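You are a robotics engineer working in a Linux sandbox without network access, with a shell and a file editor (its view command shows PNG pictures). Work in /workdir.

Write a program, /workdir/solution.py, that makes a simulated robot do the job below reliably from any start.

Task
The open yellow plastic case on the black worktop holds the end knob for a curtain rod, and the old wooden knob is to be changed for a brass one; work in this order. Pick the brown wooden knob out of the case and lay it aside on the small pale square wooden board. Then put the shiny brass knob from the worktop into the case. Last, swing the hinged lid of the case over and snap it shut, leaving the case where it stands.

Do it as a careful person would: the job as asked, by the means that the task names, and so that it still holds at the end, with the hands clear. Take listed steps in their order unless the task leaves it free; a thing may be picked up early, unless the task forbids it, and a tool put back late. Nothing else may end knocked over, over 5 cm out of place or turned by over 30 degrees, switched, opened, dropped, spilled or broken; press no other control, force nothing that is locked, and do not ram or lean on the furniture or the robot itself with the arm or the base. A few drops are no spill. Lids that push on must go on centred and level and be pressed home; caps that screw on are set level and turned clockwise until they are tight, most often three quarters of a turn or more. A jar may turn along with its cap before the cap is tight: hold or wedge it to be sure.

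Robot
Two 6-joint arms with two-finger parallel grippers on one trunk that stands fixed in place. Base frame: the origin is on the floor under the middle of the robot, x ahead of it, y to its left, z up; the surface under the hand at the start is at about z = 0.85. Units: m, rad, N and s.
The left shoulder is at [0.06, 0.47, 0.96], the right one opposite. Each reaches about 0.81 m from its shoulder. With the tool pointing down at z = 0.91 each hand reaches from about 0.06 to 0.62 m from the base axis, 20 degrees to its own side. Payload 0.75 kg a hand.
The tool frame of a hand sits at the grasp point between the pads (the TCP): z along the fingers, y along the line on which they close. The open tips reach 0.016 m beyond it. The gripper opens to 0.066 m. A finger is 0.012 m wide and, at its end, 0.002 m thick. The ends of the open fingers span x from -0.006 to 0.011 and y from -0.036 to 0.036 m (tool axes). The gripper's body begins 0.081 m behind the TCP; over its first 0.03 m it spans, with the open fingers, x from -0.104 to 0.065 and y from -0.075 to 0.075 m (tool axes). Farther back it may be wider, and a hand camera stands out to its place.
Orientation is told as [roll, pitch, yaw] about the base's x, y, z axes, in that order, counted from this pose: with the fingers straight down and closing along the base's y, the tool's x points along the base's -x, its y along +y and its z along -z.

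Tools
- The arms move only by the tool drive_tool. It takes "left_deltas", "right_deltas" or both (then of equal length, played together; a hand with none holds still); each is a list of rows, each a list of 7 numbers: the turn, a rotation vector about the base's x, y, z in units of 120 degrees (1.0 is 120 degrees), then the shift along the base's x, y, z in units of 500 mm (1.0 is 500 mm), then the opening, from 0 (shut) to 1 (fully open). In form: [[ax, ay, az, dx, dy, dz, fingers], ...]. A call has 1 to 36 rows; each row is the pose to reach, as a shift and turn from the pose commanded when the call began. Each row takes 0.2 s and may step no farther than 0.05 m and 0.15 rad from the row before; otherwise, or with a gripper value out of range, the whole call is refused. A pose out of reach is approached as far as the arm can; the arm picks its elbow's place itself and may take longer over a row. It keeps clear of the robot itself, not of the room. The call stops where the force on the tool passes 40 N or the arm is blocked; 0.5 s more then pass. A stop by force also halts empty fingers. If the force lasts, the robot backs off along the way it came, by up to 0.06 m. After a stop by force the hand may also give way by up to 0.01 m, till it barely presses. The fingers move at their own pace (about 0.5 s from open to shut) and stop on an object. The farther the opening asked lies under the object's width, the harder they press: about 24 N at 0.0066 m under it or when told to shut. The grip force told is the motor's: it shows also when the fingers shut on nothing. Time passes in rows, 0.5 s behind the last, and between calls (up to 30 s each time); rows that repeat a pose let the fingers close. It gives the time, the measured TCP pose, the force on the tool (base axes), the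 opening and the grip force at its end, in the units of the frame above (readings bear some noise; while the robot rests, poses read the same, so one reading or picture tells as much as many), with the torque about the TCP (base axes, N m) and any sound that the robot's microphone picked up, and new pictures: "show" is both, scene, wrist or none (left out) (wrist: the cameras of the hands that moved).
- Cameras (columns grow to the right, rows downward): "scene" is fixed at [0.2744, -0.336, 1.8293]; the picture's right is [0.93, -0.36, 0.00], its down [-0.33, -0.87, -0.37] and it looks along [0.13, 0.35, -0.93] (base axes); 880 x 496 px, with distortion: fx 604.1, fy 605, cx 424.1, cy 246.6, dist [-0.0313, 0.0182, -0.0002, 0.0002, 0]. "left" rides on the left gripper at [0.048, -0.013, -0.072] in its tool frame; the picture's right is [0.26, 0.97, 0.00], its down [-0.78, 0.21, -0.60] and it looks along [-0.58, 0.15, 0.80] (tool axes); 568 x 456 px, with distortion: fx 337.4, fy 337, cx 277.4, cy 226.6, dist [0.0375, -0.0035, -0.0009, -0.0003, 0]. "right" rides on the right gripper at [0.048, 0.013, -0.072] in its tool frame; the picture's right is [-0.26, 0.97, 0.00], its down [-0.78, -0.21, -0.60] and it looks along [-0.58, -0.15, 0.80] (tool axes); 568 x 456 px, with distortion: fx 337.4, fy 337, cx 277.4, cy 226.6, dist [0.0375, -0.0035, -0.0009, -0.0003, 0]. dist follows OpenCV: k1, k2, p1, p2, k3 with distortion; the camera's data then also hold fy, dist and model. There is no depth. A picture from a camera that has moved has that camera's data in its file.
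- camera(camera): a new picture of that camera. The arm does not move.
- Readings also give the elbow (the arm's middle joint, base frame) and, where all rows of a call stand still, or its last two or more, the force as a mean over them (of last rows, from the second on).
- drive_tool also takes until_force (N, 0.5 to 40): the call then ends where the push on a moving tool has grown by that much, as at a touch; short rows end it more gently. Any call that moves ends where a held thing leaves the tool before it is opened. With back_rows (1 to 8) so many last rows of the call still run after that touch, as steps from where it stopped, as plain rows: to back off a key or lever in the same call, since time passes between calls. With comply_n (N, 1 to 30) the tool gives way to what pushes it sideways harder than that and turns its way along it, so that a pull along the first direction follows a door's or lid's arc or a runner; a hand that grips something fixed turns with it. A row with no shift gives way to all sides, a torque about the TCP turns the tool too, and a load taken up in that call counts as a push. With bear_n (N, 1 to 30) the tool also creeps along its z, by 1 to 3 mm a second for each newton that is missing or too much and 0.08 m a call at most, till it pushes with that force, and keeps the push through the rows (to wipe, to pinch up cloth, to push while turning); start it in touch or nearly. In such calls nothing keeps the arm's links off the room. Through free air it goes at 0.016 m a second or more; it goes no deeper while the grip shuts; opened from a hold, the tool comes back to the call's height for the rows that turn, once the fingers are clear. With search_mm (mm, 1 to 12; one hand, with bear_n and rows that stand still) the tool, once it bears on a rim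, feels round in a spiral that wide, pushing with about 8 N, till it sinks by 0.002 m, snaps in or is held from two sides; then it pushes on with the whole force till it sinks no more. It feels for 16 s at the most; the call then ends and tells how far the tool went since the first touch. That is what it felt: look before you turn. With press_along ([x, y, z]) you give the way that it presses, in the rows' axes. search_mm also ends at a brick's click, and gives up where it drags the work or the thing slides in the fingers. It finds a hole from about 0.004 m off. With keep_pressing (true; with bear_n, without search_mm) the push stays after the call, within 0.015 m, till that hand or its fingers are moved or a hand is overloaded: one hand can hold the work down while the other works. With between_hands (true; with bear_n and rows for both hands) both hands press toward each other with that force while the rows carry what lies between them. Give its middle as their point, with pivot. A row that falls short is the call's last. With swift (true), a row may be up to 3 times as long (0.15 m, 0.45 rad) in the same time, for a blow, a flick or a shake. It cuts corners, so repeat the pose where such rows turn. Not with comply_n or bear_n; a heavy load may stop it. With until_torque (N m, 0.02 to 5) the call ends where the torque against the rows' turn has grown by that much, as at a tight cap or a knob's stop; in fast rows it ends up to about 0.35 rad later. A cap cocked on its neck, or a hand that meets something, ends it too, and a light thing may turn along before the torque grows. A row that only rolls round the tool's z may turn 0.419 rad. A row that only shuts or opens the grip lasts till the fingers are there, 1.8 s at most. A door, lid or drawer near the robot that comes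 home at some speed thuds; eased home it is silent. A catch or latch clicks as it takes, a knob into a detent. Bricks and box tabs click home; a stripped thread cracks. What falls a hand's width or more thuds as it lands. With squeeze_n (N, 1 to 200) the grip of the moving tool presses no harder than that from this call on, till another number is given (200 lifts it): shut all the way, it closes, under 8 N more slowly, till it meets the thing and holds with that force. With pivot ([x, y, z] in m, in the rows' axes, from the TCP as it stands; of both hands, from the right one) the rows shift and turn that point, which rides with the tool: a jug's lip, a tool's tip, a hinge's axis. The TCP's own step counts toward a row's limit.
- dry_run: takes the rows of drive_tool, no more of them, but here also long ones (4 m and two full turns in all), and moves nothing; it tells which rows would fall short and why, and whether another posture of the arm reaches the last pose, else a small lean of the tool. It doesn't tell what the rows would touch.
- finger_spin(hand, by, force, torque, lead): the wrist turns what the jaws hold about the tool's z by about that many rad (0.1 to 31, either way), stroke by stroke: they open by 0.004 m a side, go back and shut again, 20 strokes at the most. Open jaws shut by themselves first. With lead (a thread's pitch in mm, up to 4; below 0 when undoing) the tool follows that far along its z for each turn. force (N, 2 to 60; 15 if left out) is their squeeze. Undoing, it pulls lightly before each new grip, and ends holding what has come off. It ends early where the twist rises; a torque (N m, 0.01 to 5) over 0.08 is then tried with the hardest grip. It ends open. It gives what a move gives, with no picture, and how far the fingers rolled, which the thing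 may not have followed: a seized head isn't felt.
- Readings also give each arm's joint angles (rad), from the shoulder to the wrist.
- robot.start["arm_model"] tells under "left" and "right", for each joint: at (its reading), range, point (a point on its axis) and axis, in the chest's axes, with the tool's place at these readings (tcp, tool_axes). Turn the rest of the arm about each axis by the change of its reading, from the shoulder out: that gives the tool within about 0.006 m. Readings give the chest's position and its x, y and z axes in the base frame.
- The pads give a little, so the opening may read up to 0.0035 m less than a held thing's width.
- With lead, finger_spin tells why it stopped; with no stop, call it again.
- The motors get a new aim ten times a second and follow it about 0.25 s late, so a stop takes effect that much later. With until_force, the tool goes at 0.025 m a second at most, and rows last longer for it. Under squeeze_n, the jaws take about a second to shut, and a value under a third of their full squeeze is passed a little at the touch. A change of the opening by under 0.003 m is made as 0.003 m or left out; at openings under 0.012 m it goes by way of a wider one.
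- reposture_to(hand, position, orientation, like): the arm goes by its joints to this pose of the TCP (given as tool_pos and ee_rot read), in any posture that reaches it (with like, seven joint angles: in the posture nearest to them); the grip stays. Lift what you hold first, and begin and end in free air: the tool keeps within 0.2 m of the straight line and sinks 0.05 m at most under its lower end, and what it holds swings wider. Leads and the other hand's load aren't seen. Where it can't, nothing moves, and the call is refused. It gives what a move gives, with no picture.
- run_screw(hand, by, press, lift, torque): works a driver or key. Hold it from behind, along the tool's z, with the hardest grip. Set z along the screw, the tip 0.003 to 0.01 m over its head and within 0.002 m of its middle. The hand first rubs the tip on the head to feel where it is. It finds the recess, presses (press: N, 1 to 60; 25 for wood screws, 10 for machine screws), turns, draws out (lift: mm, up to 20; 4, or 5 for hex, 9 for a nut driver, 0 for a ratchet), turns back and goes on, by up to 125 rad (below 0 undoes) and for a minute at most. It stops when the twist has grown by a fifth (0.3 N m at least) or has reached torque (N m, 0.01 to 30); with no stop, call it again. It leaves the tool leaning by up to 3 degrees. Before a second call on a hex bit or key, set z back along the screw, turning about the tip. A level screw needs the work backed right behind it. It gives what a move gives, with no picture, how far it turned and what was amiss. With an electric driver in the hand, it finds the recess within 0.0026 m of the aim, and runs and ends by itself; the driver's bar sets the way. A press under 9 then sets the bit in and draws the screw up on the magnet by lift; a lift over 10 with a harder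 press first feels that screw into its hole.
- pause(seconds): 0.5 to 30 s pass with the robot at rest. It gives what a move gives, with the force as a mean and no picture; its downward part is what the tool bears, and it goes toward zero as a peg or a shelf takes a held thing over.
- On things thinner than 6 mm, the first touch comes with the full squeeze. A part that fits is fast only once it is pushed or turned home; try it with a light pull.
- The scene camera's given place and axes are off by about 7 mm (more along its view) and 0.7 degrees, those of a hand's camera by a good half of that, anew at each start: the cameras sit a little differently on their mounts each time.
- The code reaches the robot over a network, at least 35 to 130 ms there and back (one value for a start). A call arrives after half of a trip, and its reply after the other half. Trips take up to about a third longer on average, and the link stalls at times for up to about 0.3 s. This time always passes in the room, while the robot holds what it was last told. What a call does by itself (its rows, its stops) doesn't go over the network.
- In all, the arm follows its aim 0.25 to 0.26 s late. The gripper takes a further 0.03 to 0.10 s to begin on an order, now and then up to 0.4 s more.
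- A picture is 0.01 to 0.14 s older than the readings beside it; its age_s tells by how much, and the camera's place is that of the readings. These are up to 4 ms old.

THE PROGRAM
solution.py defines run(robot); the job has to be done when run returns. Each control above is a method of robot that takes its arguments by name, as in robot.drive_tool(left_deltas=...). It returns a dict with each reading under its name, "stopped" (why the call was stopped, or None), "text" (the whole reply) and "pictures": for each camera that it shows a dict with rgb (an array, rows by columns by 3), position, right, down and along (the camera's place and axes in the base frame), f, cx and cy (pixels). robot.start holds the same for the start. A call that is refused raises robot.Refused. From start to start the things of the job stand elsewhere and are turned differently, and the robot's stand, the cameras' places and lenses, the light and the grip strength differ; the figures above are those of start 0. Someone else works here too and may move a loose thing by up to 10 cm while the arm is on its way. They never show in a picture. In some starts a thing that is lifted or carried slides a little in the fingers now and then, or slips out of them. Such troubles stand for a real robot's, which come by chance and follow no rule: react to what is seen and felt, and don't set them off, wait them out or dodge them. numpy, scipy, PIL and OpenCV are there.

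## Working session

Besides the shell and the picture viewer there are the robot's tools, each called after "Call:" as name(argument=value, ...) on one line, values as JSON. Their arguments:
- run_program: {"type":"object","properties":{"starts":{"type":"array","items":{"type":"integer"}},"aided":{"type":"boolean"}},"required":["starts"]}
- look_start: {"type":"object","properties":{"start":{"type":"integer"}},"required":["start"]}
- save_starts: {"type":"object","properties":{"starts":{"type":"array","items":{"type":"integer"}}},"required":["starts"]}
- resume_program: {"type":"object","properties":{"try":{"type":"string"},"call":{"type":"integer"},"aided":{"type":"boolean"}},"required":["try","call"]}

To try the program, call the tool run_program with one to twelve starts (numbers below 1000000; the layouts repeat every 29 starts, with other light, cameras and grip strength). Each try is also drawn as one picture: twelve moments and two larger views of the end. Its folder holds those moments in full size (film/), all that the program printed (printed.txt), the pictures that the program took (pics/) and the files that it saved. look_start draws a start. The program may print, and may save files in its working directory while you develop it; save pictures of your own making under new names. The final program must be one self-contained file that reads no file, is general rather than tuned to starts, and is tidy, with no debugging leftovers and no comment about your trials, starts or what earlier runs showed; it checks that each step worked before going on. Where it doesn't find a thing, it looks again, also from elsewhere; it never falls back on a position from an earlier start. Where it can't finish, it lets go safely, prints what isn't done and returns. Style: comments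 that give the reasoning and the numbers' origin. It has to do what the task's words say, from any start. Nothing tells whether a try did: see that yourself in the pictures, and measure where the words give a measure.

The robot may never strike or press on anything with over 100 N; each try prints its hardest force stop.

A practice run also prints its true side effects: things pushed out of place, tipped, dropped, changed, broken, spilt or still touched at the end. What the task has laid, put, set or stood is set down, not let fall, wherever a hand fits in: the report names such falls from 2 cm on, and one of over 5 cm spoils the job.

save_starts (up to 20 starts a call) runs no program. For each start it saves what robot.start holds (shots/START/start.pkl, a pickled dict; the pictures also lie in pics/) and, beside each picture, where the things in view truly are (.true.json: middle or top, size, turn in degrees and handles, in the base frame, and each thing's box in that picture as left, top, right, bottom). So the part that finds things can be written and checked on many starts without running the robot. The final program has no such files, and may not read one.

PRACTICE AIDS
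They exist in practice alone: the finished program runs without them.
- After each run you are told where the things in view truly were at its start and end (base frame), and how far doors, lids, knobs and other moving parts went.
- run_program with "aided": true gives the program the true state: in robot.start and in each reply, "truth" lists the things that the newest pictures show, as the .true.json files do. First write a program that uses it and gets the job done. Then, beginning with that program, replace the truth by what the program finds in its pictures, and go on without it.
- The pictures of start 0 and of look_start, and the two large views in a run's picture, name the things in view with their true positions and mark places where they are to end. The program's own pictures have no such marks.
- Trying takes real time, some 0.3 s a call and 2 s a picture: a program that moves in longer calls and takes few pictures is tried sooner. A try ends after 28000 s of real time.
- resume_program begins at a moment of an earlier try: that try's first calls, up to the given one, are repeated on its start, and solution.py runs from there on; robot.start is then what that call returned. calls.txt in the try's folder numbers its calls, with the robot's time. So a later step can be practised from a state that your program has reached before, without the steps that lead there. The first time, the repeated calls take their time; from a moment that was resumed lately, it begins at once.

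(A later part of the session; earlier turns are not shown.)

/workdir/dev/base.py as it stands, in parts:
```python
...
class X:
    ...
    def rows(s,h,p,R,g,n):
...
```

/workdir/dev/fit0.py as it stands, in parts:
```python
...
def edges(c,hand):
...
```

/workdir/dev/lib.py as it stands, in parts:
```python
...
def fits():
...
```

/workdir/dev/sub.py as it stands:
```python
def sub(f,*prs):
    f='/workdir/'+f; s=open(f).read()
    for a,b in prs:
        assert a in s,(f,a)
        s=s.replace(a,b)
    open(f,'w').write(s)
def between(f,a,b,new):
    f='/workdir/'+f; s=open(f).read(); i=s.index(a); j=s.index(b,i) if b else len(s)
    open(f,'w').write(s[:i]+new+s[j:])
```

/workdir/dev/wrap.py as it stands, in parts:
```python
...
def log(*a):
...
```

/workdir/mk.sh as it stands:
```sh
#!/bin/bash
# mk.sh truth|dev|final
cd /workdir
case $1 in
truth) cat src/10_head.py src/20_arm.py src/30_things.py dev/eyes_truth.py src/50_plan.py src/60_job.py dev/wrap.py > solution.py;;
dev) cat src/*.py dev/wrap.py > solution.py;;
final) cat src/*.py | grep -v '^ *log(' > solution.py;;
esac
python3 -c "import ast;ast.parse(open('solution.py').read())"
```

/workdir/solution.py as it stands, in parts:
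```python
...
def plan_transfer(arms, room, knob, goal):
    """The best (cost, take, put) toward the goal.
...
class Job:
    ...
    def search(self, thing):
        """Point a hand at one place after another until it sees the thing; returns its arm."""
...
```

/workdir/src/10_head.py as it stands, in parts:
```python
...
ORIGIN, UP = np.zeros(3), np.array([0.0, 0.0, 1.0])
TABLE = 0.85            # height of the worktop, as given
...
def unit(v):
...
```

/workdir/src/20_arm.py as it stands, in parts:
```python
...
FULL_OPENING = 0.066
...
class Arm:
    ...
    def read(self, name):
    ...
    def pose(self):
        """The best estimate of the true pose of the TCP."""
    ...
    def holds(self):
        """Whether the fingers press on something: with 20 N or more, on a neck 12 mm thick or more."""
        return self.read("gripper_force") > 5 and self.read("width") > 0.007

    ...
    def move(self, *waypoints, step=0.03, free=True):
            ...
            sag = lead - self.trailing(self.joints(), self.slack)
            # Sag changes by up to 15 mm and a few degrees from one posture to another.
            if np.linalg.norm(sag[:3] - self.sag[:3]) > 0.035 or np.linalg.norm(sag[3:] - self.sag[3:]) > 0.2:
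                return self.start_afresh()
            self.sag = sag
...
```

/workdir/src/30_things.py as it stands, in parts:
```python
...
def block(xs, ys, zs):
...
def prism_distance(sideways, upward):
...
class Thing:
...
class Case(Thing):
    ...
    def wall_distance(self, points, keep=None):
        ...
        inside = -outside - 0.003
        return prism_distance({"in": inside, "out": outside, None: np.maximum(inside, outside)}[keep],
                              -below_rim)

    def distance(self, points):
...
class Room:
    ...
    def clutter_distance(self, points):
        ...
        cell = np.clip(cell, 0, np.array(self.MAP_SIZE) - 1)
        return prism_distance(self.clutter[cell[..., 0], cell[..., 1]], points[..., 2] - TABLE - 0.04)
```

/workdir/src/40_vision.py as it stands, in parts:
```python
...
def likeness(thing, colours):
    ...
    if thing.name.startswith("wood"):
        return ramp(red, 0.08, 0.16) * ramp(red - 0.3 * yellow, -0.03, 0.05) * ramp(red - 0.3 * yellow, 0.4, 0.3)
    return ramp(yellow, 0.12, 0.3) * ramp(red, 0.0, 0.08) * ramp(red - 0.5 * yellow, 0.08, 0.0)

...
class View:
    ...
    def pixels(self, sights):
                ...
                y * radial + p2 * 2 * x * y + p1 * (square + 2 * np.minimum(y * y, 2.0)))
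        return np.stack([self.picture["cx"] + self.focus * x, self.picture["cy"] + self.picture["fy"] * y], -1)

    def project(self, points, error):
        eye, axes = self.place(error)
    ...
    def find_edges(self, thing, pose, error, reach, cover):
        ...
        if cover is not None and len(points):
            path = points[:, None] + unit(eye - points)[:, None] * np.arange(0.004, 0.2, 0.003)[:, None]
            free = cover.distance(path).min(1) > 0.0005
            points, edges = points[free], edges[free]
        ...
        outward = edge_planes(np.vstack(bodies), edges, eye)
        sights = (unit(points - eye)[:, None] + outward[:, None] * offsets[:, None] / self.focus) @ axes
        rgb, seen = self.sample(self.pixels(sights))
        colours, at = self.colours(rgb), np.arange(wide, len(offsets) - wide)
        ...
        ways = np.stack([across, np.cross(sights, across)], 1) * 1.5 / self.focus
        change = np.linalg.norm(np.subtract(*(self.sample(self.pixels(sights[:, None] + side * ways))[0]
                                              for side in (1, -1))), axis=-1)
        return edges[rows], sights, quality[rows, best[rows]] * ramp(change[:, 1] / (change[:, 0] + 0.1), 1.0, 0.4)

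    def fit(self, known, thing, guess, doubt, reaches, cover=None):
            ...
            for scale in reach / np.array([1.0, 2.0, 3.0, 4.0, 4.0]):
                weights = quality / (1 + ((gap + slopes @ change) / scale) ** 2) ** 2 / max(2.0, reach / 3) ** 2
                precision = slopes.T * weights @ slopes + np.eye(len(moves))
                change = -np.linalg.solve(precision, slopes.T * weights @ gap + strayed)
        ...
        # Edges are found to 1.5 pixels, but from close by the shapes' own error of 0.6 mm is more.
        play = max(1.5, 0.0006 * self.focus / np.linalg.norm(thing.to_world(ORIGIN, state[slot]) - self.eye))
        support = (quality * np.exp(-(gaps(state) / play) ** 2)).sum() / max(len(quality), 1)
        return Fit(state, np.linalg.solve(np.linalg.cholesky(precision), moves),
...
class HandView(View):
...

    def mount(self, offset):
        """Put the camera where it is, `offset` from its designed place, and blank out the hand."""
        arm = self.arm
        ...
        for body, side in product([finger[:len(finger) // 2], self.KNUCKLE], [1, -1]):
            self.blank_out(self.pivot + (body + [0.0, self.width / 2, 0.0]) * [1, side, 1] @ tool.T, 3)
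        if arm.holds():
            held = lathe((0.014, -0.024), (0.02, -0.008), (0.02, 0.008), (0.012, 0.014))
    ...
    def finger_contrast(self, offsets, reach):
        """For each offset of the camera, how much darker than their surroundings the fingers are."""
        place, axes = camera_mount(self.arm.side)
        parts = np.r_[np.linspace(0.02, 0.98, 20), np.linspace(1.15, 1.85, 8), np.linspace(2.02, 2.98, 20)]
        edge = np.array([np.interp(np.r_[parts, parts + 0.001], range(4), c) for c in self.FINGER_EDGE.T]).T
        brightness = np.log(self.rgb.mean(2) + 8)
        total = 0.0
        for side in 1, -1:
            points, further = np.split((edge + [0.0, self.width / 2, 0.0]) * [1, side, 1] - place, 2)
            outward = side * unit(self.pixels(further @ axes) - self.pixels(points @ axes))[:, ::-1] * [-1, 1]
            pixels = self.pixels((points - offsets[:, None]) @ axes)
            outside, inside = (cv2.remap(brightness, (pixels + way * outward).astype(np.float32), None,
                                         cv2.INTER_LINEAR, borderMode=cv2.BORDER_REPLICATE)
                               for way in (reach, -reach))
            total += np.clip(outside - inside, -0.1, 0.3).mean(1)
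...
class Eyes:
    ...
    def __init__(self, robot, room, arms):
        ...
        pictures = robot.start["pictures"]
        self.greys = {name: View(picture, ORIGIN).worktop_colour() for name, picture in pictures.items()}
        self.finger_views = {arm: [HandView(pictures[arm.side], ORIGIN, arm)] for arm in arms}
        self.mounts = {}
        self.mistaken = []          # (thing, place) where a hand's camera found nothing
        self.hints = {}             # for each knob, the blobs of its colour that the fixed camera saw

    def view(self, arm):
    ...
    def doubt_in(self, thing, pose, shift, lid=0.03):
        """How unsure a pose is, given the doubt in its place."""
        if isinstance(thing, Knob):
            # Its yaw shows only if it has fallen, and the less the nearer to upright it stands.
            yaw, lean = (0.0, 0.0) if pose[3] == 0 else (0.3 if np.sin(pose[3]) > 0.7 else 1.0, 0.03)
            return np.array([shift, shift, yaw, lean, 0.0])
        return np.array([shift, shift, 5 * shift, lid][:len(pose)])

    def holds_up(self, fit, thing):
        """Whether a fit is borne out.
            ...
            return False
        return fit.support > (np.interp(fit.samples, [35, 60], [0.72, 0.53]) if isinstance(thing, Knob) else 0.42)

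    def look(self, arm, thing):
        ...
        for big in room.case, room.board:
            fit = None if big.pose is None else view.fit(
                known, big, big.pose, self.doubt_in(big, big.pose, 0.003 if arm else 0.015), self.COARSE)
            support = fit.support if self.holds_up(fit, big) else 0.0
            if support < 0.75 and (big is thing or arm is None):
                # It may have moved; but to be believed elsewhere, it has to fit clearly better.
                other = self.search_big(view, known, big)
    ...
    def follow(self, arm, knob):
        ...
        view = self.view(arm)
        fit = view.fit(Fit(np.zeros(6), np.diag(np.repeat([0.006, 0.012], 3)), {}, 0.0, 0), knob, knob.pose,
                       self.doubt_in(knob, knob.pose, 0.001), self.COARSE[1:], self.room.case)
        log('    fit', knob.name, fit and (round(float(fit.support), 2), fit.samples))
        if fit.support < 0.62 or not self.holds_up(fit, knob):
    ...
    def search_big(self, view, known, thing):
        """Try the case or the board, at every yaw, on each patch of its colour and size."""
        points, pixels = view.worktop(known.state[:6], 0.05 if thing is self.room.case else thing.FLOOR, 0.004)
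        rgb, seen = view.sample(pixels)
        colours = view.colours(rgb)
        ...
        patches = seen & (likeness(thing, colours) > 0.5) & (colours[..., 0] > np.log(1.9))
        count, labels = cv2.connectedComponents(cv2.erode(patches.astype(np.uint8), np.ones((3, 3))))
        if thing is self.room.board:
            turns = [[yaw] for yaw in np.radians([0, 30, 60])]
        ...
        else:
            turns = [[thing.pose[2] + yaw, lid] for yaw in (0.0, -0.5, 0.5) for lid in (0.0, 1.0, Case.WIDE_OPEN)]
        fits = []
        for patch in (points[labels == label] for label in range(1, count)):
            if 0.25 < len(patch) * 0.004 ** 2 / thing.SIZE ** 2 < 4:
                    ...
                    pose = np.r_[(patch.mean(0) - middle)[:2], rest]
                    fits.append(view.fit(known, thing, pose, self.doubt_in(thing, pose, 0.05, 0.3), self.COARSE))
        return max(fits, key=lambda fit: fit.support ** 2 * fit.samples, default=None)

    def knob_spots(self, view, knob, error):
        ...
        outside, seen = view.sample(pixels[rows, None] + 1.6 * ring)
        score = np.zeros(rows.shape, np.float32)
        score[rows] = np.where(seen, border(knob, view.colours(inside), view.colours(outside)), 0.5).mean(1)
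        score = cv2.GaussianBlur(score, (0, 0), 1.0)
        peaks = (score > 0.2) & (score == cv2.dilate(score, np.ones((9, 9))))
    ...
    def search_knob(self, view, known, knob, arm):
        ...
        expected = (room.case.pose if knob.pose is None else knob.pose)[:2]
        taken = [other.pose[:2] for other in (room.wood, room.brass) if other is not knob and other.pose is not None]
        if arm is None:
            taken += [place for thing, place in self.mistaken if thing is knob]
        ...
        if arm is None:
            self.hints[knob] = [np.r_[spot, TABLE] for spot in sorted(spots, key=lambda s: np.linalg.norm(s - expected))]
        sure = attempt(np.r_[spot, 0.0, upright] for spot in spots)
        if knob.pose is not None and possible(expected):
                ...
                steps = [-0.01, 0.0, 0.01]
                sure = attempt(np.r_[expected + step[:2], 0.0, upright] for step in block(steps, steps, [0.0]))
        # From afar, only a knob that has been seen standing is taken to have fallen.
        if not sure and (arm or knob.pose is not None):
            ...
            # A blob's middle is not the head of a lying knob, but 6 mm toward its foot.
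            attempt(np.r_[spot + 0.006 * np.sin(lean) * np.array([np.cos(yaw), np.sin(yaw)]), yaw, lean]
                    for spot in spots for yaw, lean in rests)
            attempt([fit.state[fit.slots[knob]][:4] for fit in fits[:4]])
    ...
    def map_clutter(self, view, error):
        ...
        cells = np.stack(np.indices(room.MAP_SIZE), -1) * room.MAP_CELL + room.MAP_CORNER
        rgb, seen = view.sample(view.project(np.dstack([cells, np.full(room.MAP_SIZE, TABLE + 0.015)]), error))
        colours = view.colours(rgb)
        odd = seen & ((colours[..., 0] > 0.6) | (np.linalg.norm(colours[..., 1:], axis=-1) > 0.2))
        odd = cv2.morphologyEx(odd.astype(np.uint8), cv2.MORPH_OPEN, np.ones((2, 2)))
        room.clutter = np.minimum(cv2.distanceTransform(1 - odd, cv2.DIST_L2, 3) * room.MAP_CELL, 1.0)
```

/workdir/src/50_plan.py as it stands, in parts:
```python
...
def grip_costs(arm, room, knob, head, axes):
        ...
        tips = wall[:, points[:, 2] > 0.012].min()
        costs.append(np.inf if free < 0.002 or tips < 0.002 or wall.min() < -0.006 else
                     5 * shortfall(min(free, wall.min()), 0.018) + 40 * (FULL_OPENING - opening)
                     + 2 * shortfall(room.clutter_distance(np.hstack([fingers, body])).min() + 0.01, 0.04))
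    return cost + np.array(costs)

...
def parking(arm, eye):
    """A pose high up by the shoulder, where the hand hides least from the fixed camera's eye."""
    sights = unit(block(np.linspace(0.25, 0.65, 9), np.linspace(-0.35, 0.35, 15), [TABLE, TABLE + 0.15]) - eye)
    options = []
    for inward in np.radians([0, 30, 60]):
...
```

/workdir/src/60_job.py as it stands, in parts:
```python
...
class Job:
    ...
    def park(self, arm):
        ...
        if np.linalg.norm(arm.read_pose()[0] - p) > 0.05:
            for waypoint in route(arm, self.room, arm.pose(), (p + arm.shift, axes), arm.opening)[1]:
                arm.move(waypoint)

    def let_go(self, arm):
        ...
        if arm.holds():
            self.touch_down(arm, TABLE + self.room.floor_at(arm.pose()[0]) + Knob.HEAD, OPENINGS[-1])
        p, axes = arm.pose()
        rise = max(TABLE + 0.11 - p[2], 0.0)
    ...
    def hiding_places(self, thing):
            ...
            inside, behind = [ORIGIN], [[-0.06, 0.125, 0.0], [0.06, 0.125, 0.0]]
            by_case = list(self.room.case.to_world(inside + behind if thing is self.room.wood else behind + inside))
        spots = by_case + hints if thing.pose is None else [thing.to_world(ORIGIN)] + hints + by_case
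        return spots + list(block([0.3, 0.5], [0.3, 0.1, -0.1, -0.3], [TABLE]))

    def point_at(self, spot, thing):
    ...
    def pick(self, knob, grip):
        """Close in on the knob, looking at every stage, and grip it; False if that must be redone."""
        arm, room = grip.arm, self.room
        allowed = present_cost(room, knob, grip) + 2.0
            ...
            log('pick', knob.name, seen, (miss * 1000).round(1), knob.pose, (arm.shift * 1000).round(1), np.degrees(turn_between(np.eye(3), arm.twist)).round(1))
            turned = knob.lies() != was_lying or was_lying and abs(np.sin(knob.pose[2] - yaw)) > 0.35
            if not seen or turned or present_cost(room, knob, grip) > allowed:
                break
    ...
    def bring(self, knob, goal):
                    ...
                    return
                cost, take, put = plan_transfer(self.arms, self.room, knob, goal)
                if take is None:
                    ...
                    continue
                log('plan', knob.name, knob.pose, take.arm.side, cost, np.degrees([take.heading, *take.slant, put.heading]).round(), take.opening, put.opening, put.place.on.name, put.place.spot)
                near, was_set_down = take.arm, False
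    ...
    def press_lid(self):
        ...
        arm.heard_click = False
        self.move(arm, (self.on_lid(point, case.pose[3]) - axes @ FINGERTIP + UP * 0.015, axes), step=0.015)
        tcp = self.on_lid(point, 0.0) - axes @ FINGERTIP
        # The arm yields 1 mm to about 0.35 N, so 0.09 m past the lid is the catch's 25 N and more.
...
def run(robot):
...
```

```bash
cd /workdir; cat > /tmp/e.py <<'E'
import sys; sys.path.insert(0,'dev')
from sub import sub
sub('src/20_arm.py' if 'def holds' in open('src/20_arm.py').read() else 'src/10_head.py',
('''        """Whether the fingers press on something: with 20 N or more, on a neck 12 mm thick or more."""''',
 '''        """Whether the fingers press on something; a grip is 20 N, a knob's neck 12 mm thick."""'''),
('''            # Sag changes by up to 15 mm and a few degrees from one posture to another.
            if np.linalg.norm(sag[:3] - self.sag[:3]) > 0.035 or np.linalg.norm(sag[3:] - self.sag[3:]) > 0.2:
''','''            # Sag changes by up to 15 mm and a few degrees from one posture to another;
            # twice as much means that the hand is held up by something.
            change = sag - self.sag
            if np.linalg.norm(change[:3]) > 0.035 or np.linalg.norm(change[3:]) > 0.2:
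'''))
sub('src/30_things.py',
('''        return prism_distance({"in": inside, "out": outside, None: np.maximum(inside, outside)}[keep],
                              -below_rim)
''','''        sideways = {"in": inside, "out": outside, None: np.maximum(inside, outside)}[keep]
        return prism_distance(sideways, -below_rim)
'''),
('''        return prism_distance(self.clutter[cell[..., 0], cell[..., 1]], points[..., 2] - TABLE - 0.04)
''','''        sideways = self.clutter[cell[..., 0], cell[..., 1]]
        return prism_distance(sideways, points[..., 2] - TABLE - 0.04)
'''))
sub('src/40_vision.py',
('''        return ramp(red, 0.08, 0.16) * ramp(red - 0.3 * yellow, -0.03, 0.05) * ramp(red - 0.3 * yellow, 0.4, 0.3)
''','''        brown = red - 0.3 * yellow
        return ramp(red, 0.08, 0.16) * ramp(brown, -0.03, 0.05) * ramp(brown, 0.4, 0.3)
'''),
('''        return np.stack([self.picture["cx"] + self.focus * x, self.picture["cy"] + self.picture["fy"] * y], -1)
''','''        return np.stack([self.picture["cx"] + self.focus * x,
                         self.picture["cy"] + self.picture["fy"] * y], -1)
'''),
('''            path = points[:, None] + unit(eye - points)[:, None] * np.arange(0.004, 0.2, 0.003)[:, None]
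''','''            lengths = np.arange(0.004, 0.2, 0.003)[:, None]
            path = points[:, None] + unit(eye - points)[:, None] * lengths
'''),
('''        sights = (unit(points - eye)[:, None] + outward[:, None] * offsets[:, None] / self.focus) @ axes
''','''        aside = outward[:, None] * offsets[:, None] / self.focus
        sights = (unit(points - eye)[:, None] + aside) @ axes
'''),
('''        change = np.linalg.norm(np.subtract(*(self.sample(self.pixels(sights[:, None] + side * ways))[0]
                                              for side in (1, -1))), axis=-1)
        return edges[rows], sights, quality[rows, best[rows]] * ramp(change[:, 1] / (change[:, 0] + 0.1), 1.0, 0.4)
''','''        one, other = (self.sample(self.pixels(sights[:, None] + way))[0] for way in (ways, -ways))
        change = np.linalg.norm(one - other, axis=-1)
        parallel = ramp(change[:, 1] / (change[:, 0] + 0.1), 1.0, 0.4)
        return edges[rows], sights, quality[rows, best[rows]] * parallel
'''),
('''                weights = quality / (1 + ((gap + slopes @ change) / scale) ** 2) ** 2 / max(2.0, reach / 3) ** 2
''','''                misfit = (gap + slopes @ change) / scale
                weights = quality / (1 + misfit ** 2) ** 2 / max(2.0, reach / 3) ** 2
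'''),
('''        play = max(1.5, 0.0006 * self.focus / np.linalg.norm(thing.to_world(ORIGIN, state[slot]) - self.eye))
''','''        distance = np.linalg.norm(thing.to_world(ORIGIN, state[slot]) - self.eye)
        play = max(1.5, 0.0006 * self.focus / distance)
'''),
('''            self.blank_out(self.pivot + (body + [0.0, self.width / 2, 0.0]) * [1, side, 1] @ tool.T, 3)
''','''            self.blank_out(self.pivot + self.opened(body, side) @ tool.T, 3)
'''),
('''    def mount(self, offset):
''','''    def opened(self, points, side):
        """Points of a shut finger, on the finger of one side (1 or -1) as it stands."""
        return (points + [0.0, self.width / 2, 0.0]) * [1, side, 1]

    def mount(self, offset):
'''),
('''        """For each offset of the camera, how much darker than their surroundings the fingers are."""
''','''        """For each offset of the camera, how much darker the fingers are than what is by them."""
'''),
('''        parts = np.r_[np.linspace(0.02, 0.98, 20), np.linspace(1.15, 1.85, 8), np.linspace(2.02, 2.98, 20)]
        edge = np.array([np.interp(np.r_[parts, parts + 0.001], range(4), c) for c in self.FINGER_EDGE.T]).T
''','''        parts = np.r_[0.02:0.98:20j, 1.15:1.85:8j, 2.02:2.98:20j]       # back, tip and pad
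        edge = np.array([np.interp(np.r_[parts, parts + 0.001], range(4), coordinate)
                         for coordinate in self.FINGER_EDGE.T]).T
'''),
('''            points, further = np.split((edge + [0.0, self.width / 2, 0.0]) * [1, side, 1] - place, 2)
            outward = side * unit(self.pixels(further @ axes) - self.pixels(points @ axes))[:, ::-1] * [-1, 1]
''','''            points, further = np.split(self.opened(edge, side) - place, 2)
            along = unit(self.pixels(further @ axes) - self.pixels(points @ axes))
            outward = side * along[:, ::-1] * [-1, 1]
'''),
('''            outside, inside = (cv2.remap(brightness, (pixels + way * outward).astype(np.float32), None,
                                         cv2.INTER_LINEAR, borderMode=cv2.BORDER_REPLICATE)
''','''            outside, inside = (cv2.remap(brightness, np.float32(pixels + way * outward), None,
                                         cv2.INTER_LINEAR, borderMode=cv2.BORDER_REPLICATE)
'''),
('''        self.greys = {name: View(picture, ORIGIN).worktop_colour() for name, picture in pictures.items()}
''','''        self.greys = {name: View(pictures[name], ORIGIN).worktop_colour() for name in pictures}
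'''),
('''        self.hints = {}             # for each knob, the blobs of its colour that the fixed camera saw
''','''        self.hints = {}             # for each knob, blobs of its colour that the fixed camera saw
'''),
('''            yaw, lean = (0.0, 0.0) if pose[3] == 0 else (0.3 if np.sin(pose[3]) > 0.7 else 1.0, 0.03)
            return np.array([shift, shift, yaw, lean, 0.0])
''','''            yaw = 0.3 if np.sin(pose[3]) > 0.7 else 1.0
            return np.array([shift, shift, *((yaw, 0.03) if pose[3] else (0.0, 0.0)), 0.0])
'''),
('''        return fit.support > (np.interp(fit.samples, [35, 60], [0.72, 0.53]) if isinstance(thing, Knob) else 0.42)
''','''        if isinstance(thing, Knob):
            return fit.support > np.interp(fit.samples, [35, 60], [0.72, 0.53])
        return fit.support > 0.42
'''),
('''            fit = None if big.pose is None else view.fit(
                known, big, big.pose, self.doubt_in(big, big.pose, 0.003 if arm else 0.015), self.COARSE)
''','''            fit = None
            if big.pose is not None:
                doubt = self.doubt_in(big, big.pose, 0.003 if arm else 0.015)
                fit = view.fit(known, big, big.pose, doubt, self.COARSE)
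'''),
('''        fit = view.fit(Fit(np.zeros(6), np.diag(np.repeat([0.006, 0.012], 3)), {}, 0.0, 0), knob, knob.pose,
                       self.doubt_in(knob, knob.pose, 0.001), self.COARSE[1:], self.room.case)
''','''        known = Fit(np.zeros(6), np.diag(np.repeat([0.006, 0.012], 3)), {}, 0.0, 0)
        fit = view.fit(known, knob, knob.pose, self.doubt_in(knob, knob.pose, 0.001),
                       self.COARSE[1:], self.room.case)
'''),
('''        points, pixels = view.worktop(known.state[:6], 0.05 if thing is self.room.case else thing.FLOOR, 0.004)
''','''        height = 0.05 if thing is self.room.case else thing.FLOOR
        points, pixels = view.worktop(known.state[:6], height, 0.004)
'''),
('''        count, labels = cv2.connectedComponents(cv2.erode(patches.astype(np.uint8), np.ones((3, 3))))
''','''        count, labels = cv2.connectedComponents(cv2.erode(np.uint8(patches), np.ones((3, 3))))
'''),
('''            turns = [[thing.pose[2] + yaw, lid] for yaw in (0.0, -0.5, 0.5) for lid in (0.0, 1.0, Case.WIDE_OPEN)]
''','''            turns = [[thing.pose[2] + yaw, lid]
                     for yaw in (0.0, -0.5, 0.5) for lid in (0.0, 1.0, Case.WIDE_OPEN)]
'''),
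('''                    fits.append(view.fit(known, thing, pose, self.doubt_in(thing, pose, 0.05, 0.3), self.COARSE))
''','''                    doubt = self.doubt_in(thing, pose, 0.05, 0.3)
                    fits.append(view.fit(known, thing, pose, doubt, self.COARSE))
'''),
('''        score = np.zeros(rows.shape, np.float32)
        score[rows] = np.where(seen, border(knob, view.colours(inside), view.colours(outside)), 0.5).mean(1)
''','''        contrast = border(knob, view.colours(inside), view.colours(outside))
        score = np.zeros(rows.shape, np.float32)
        score[rows] = np.where(seen, contrast, 0.5).mean(1)
'''),
('''        taken = [other.pose[:2] for other in (room.wood, room.brass) if other is not knob and other.pose is not None]
''','''        other = room.brass if knob is room.wood else room.wood
        taken = [] if other.pose is None else [other.pose[:2]]
'''),
('''            self.hints[knob] = [np.r_[spot, TABLE] for spot in sorted(spots, key=lambda s: np.linalg.norm(s - expected))]
''','''            nearest = sorted(spots, key=lambda spot: np.linalg.norm(spot - expected))
            self.hints[knob] = [np.r_[spot, TABLE] for spot in nearest]
'''),
('''                sure = attempt(np.r_[expected + step[:2], 0.0, upright] for step in block(steps, steps, [0.0]))
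''','''                sure = attempt(np.r_[expected + step, 0, upright] for step in product(steps, steps))
'''),
('''            attempt(np.r_[spot + 0.006 * np.sin(lean) * np.array([np.cos(yaw), np.sin(yaw)]), yaw, lean]
''','''            attempt(np.r_[spot + 0.006 * np.sin(lean) * np.r_[np.cos(yaw), np.sin(yaw)], yaw, lean]
'''),
('''        rgb, seen = view.sample(view.project(np.dstack([cells, np.full(room.MAP_SIZE, TABLE + 0.015)]), error))
''','''        points = np.dstack([cells, np.full(room.MAP_SIZE, TABLE + 0.015)])
        rgb, seen = view.sample(view.project(points, error))
'''),
('''        room.clutter = np.minimum(cv2.distanceTransform(1 - odd, cv2.DIST_L2, 3) * room.MAP_CELL, 1.0)
''','''        cells_away = cv2.distanceTransform(1 - odd, cv2.DIST_L2, 3)
        room.clutter = np.minimum(cells_away * room.MAP_CELL, 1.0)
'''))
sub('src/50_plan.py',
('''        costs.append(np.inf if free < 0.002 or tips < 0.002 or wall.min() < -0.006 else
                     5 * shortfall(min(free, wall.min()), 0.018) + 40 * (FULL_OPENING - opening)
                     + 2 * shortfall(room.clutter_distance(np.hstack([fingers, body])).min() + 0.01, 0.04))
''','''        if free < 0.002 or tips < 0.002 or wall.min() < -0.006:
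            costs.append(np.inf)
            continue
        clutter = room.clutter_distance(np.hstack([fingers, body])).min()
        costs.append(5 * shortfall(min(free, wall.min()), 0.018) + 40 * (FULL_OPENING - opening)
                     + 2 * shortfall(clutter + 0.01, 0.04))
'''),
('''    sights = unit(block(np.linspace(0.25, 0.65, 9), np.linspace(-0.35, 0.35, 15), [TABLE, TABLE + 0.15]) - eye)
''','''    work = block(np.linspace(0.25, 0.65, 9), np.linspace(-0.35, 0.35, 15), [TABLE, TABLE + 0.15])
    sights = unit(work - eye)
'''))
sub('src/60_job.py',
('''            for waypoint in route(arm, self.room, arm.pose(), (p + arm.shift, axes), arm.opening)[1]:
                arm.move(waypoint)
''','''            _, way = route(arm, self.room, arm.pose(), (p + arm.shift, axes), arm.opening)
            for waypoint in way:
                arm.move(waypoint)
'''),
('''            self.touch_down(arm, TABLE + self.room.floor_at(arm.pose()[0]) + Knob.HEAD, OPENINGS[-1])
''','''            floor = TABLE + self.room.floor_at(arm.pose()[0])
            self.touch_down(arm, floor + Knob.HEAD, OPENINGS[-1])
'''),
('''            by_case = list(self.room.case.to_world(inside + behind if thing is self.room.wood else behind + inside))
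        spots = by_case + hints if thing.pose is None else [thing.to_world(ORIGIN)] + hints + by_case
        return spots + list(block([0.3, 0.5], [0.3, 0.1, -0.1, -0.3], [TABLE]))
''','''            spots = inside + behind if thing is self.room.wood else behind + inside
            by_case = list(self.room.case.to_world(spots))
        all_over = list(block([0.3, 0.5], [0.3, 0.1, -0.1, -0.3], [TABLE]))
        if thing.pose is None:
            return by_case + hints + all_over
        return [thing.to_world(ORIGIN)] + hints + by_case + all_over
'''),
('''        """Close in on the knob, looking at every stage, and grip it; False if that must be redone."""
''','''        """Close in on the knob, looking at every stage, and grip it; False if it is not held."""
'''),
('''            turned = knob.lies() != was_lying or was_lying and abs(np.sin(knob.pose[2] - yaw)) > 0.35
''','''            rolled = was_lying and abs(np.sin(knob.pose[2] - yaw)) > 0.35
            turned = rolled or knob.lies() != was_lying
'''),
('''        self.move(arm, (self.on_lid(point, case.pose[3]) - axes @ FINGERTIP + UP * 0.015, axes), step=0.015)
''','''        over = self.on_lid(point, case.pose[3]) - axes @ FINGERTIP + UP * 0.015
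        self.move(arm, (over, axes), step=0.015)
'''))
E
python3 /tmp/e.py; ./mk.sh final; awk 'length>100{print FILENAME": "FNR": "length": "$0}' solution.py; wc -l solution.py; grep -n "log(" solution.py
cat > dev/replay.py <<'E'
# replay a logged run through solution.py (final build) and compare the commands
import sys,pickle,numpy as np,importlib.util
sp=importlib.util.spec_from_file_location('sol','/workdir/solution.py'); S=importlib.util.module_from_spec(sp); sp.loader.exec_module(S)
class R:
    class Refused(Exception): pass
    def __init__(s,L): s.L=L; s.i=0; s.start=L[0][2]; s.worst=0
    def __getattr__(s,n):
        def g(**k):
            s.i+=1; m,a,o=s.L[s.i]
            assert m==n and a.keys()==k.keys(),(s.i,m,n)
            for x in k:
                if isinstance(k[x],str): assert k[x]==a[x]
                else:
                    assert np.shape(k[x])==np.shape(a[x]),(s.i,'rows')
                    s.worst=max(s.worst,np.abs(np.array(k[x])-np.array(a[x])).max())
            return o
        return g
for d in sys.argv[1:]:
    r=R(pickle.load(open(f'/workdir/runs/{d}/log.pkl','rb')))
    try: S.run(r)
    except AssertionError as e: print('differs',e)
    print(d,r.i,len(r.L)-1,r.worst,flush=True)
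E
(python3 dev/replay.py 020_start95 020_start97 & python3 dev/replay.py 020_start108 020_start105; wait)
```

```text
1566 solution.py
404:    red, green, blue = np.moveaxis(np.log(rgb + 6), -1, 0)
666:        brightness = np.log(self.rgb.mean(2) + 8)
798:        patches = seen & (likeness(thing, colours) > 0.5) & (colours[..., 0] > np.log(1.9))
Done: wooden knob on the board, brass knob in the case, lid snapped shut.
020_start95 80 80 0
Stopped while moving the brass knob: stopped in row 8 (right hand): the held thing left the tool; the commanded pose is now the measured one
Done: wooden knob on the board, brass knob in the case, lid snapped shut.
020_start108 114 114 0
Done: wooden knob on the board, brass knob in the case, lid snapped shut.
020_start97 95 95 0
Done: wooden knob on the board, brass knob in the case, lid snapped shut.
020_start105 81 81 0
```

```bash
cd /workdir; python3 - <<'E'
import ast,re,collections
src=open('solution.py').read(); t=ast.parse(src)
loads=collections.Counter()
for n in ast.walk(t):
    if isinstance(n,ast.Name) and isinstance(n.ctx,ast.Load): loads[n.id]+=1
    if isinstance(n,ast.Attribute) and isinstance(n.ctx,ast.Load): loads[n.attr]+=1
for n in ast.walk(t):
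    if isinstance(n,(ast.FunctionDef,ast.ClassDef)) and not loads[n.name]: print('unused def',n.name)
    if isinstance(n,ast.Attribute) and isinstance(n.ctx,ast.Store) and not loads[n.attr]: print('unused attr',n.attr,n.lineno)
    if isinstance(n,ast.Name) and isinstance(n.ctx,ast.Store) and not loads[n.id]: print('unused name',n.id,n.lineno)
    if isinstance(n,(ast.Import,ast.ImportFrom)):
        for a in n.names:
            if not loads[a.asname or a.name]: print('unused import',a.name)
    if isinstance(n,ast.FunctionDef):
        ld={m.id for m in ast.walk(n) if isinstance(m,ast.Name) and isinstance(m.ctx,ast.Load)}
        st={m.id for m in ast.walk(n) if isinstance(m,ast.Name) and isinstance(m.ctx,ast.Store)}|{a.arg for a in n.args.args}
        if st-ld-{'_','self'}: print('in',n.name,st-ld-{'_','self'})
print([l for l in src.split('\n') if re.search(r'#.*\b(start|starts|trial|run|runs|tried|earlier)\b',l)])
print(re.findall(r'.*(?:open\(|pickle|truth|print\().*',src))
E
python3 -c "
for s in [307,318,329,340,351,362,373,384,395,406,417,428]: print(s,s%29,end='; ')"
```

```text
unused def run
in bring {'cost'}
unused name _ 42
unused name _ 134
unused name _ 414
unused name _ 1423
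unused name _ 1522
unused name _ 544
unused name _ 827
unused name _ 1251
["            # The wooden knob starts in the case, and no knob out of the arms' reach.", '    # However awkward the start is, the arm has to leave it: the first steps are not judged.', '        # No way costs less than 1.5. Grips that are alike mostly fail alike, so few are tried.', '            # the way in starts 25 mm off the lid.']
['                        print(f"The {knob.name} slipped into its place and is left as it lies.")', '                print(f"Stopped while moving the {knob.name}: {why}")', '                print(f"Stopped while shutting the lid: {why}")', '        print("Done: wooden knob on the board, brass knob in the case, lid snapped shut.")', '        print("Not done:", why)']
307 17; 318 28; 329 10; 340 21; 351 3; 362 14; 373 25; 384 7; 395 18; 406 0; 417 11; 428 22; 
```

```bash
cd /workdir; python3 - <<'E'
import sys; sys.path.insert(0,'dev')
from sub import sub
sub('src/60_job.py',("cost, take, put = plan_transfer(","_, take, put = plan_transfer("),("take.arm.side, cost, np.degrees","take.arm.side, np.degrees"))
E
./mk.sh final; md5sum solution.py; sed -n 1425,1450p solution.py
```

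```text
1167345b223e7a2b0a3117f0418b2f4a  solution.py
                near = self.find(knob, near)
                if was_set_down and self.rests_in(knob, goal):
                    return
                _, take, put = plan_transfer(self.arms, self.room, knob, goal)
                if take is None:
                    if self.rests_in(knob, goal):
                        print(f"The {knob.name} slipped into its place and is left as it lies.")
                        return
                    # A close look from above may yet show it to lie otherwise.
                    misses += 1
                    if misses == 3:
                        raise GiveUp(f"no hand has the reach and the room to move the {knob.name}")
                    near = self.search(knob)
                    continue
                near, was_set_down = take.arm, False
                if self.pick(knob, take):
                    self.set_down(knob, self.carry(knob, take, put))
                    was_set_down = True
            except Stopped as why:
                print(f"Stopped while moving the {knob.name}: {why}")
                if near is not None and near.opening == 0:
                    knob.pose[:2] = near.pose()[0][:2]          # it is under the hand
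                for arm in self.arms:
                    self.let_go(arm)
        raise GiveUp(f"the {knob.name} could not be brought to the {goal.name}")
```

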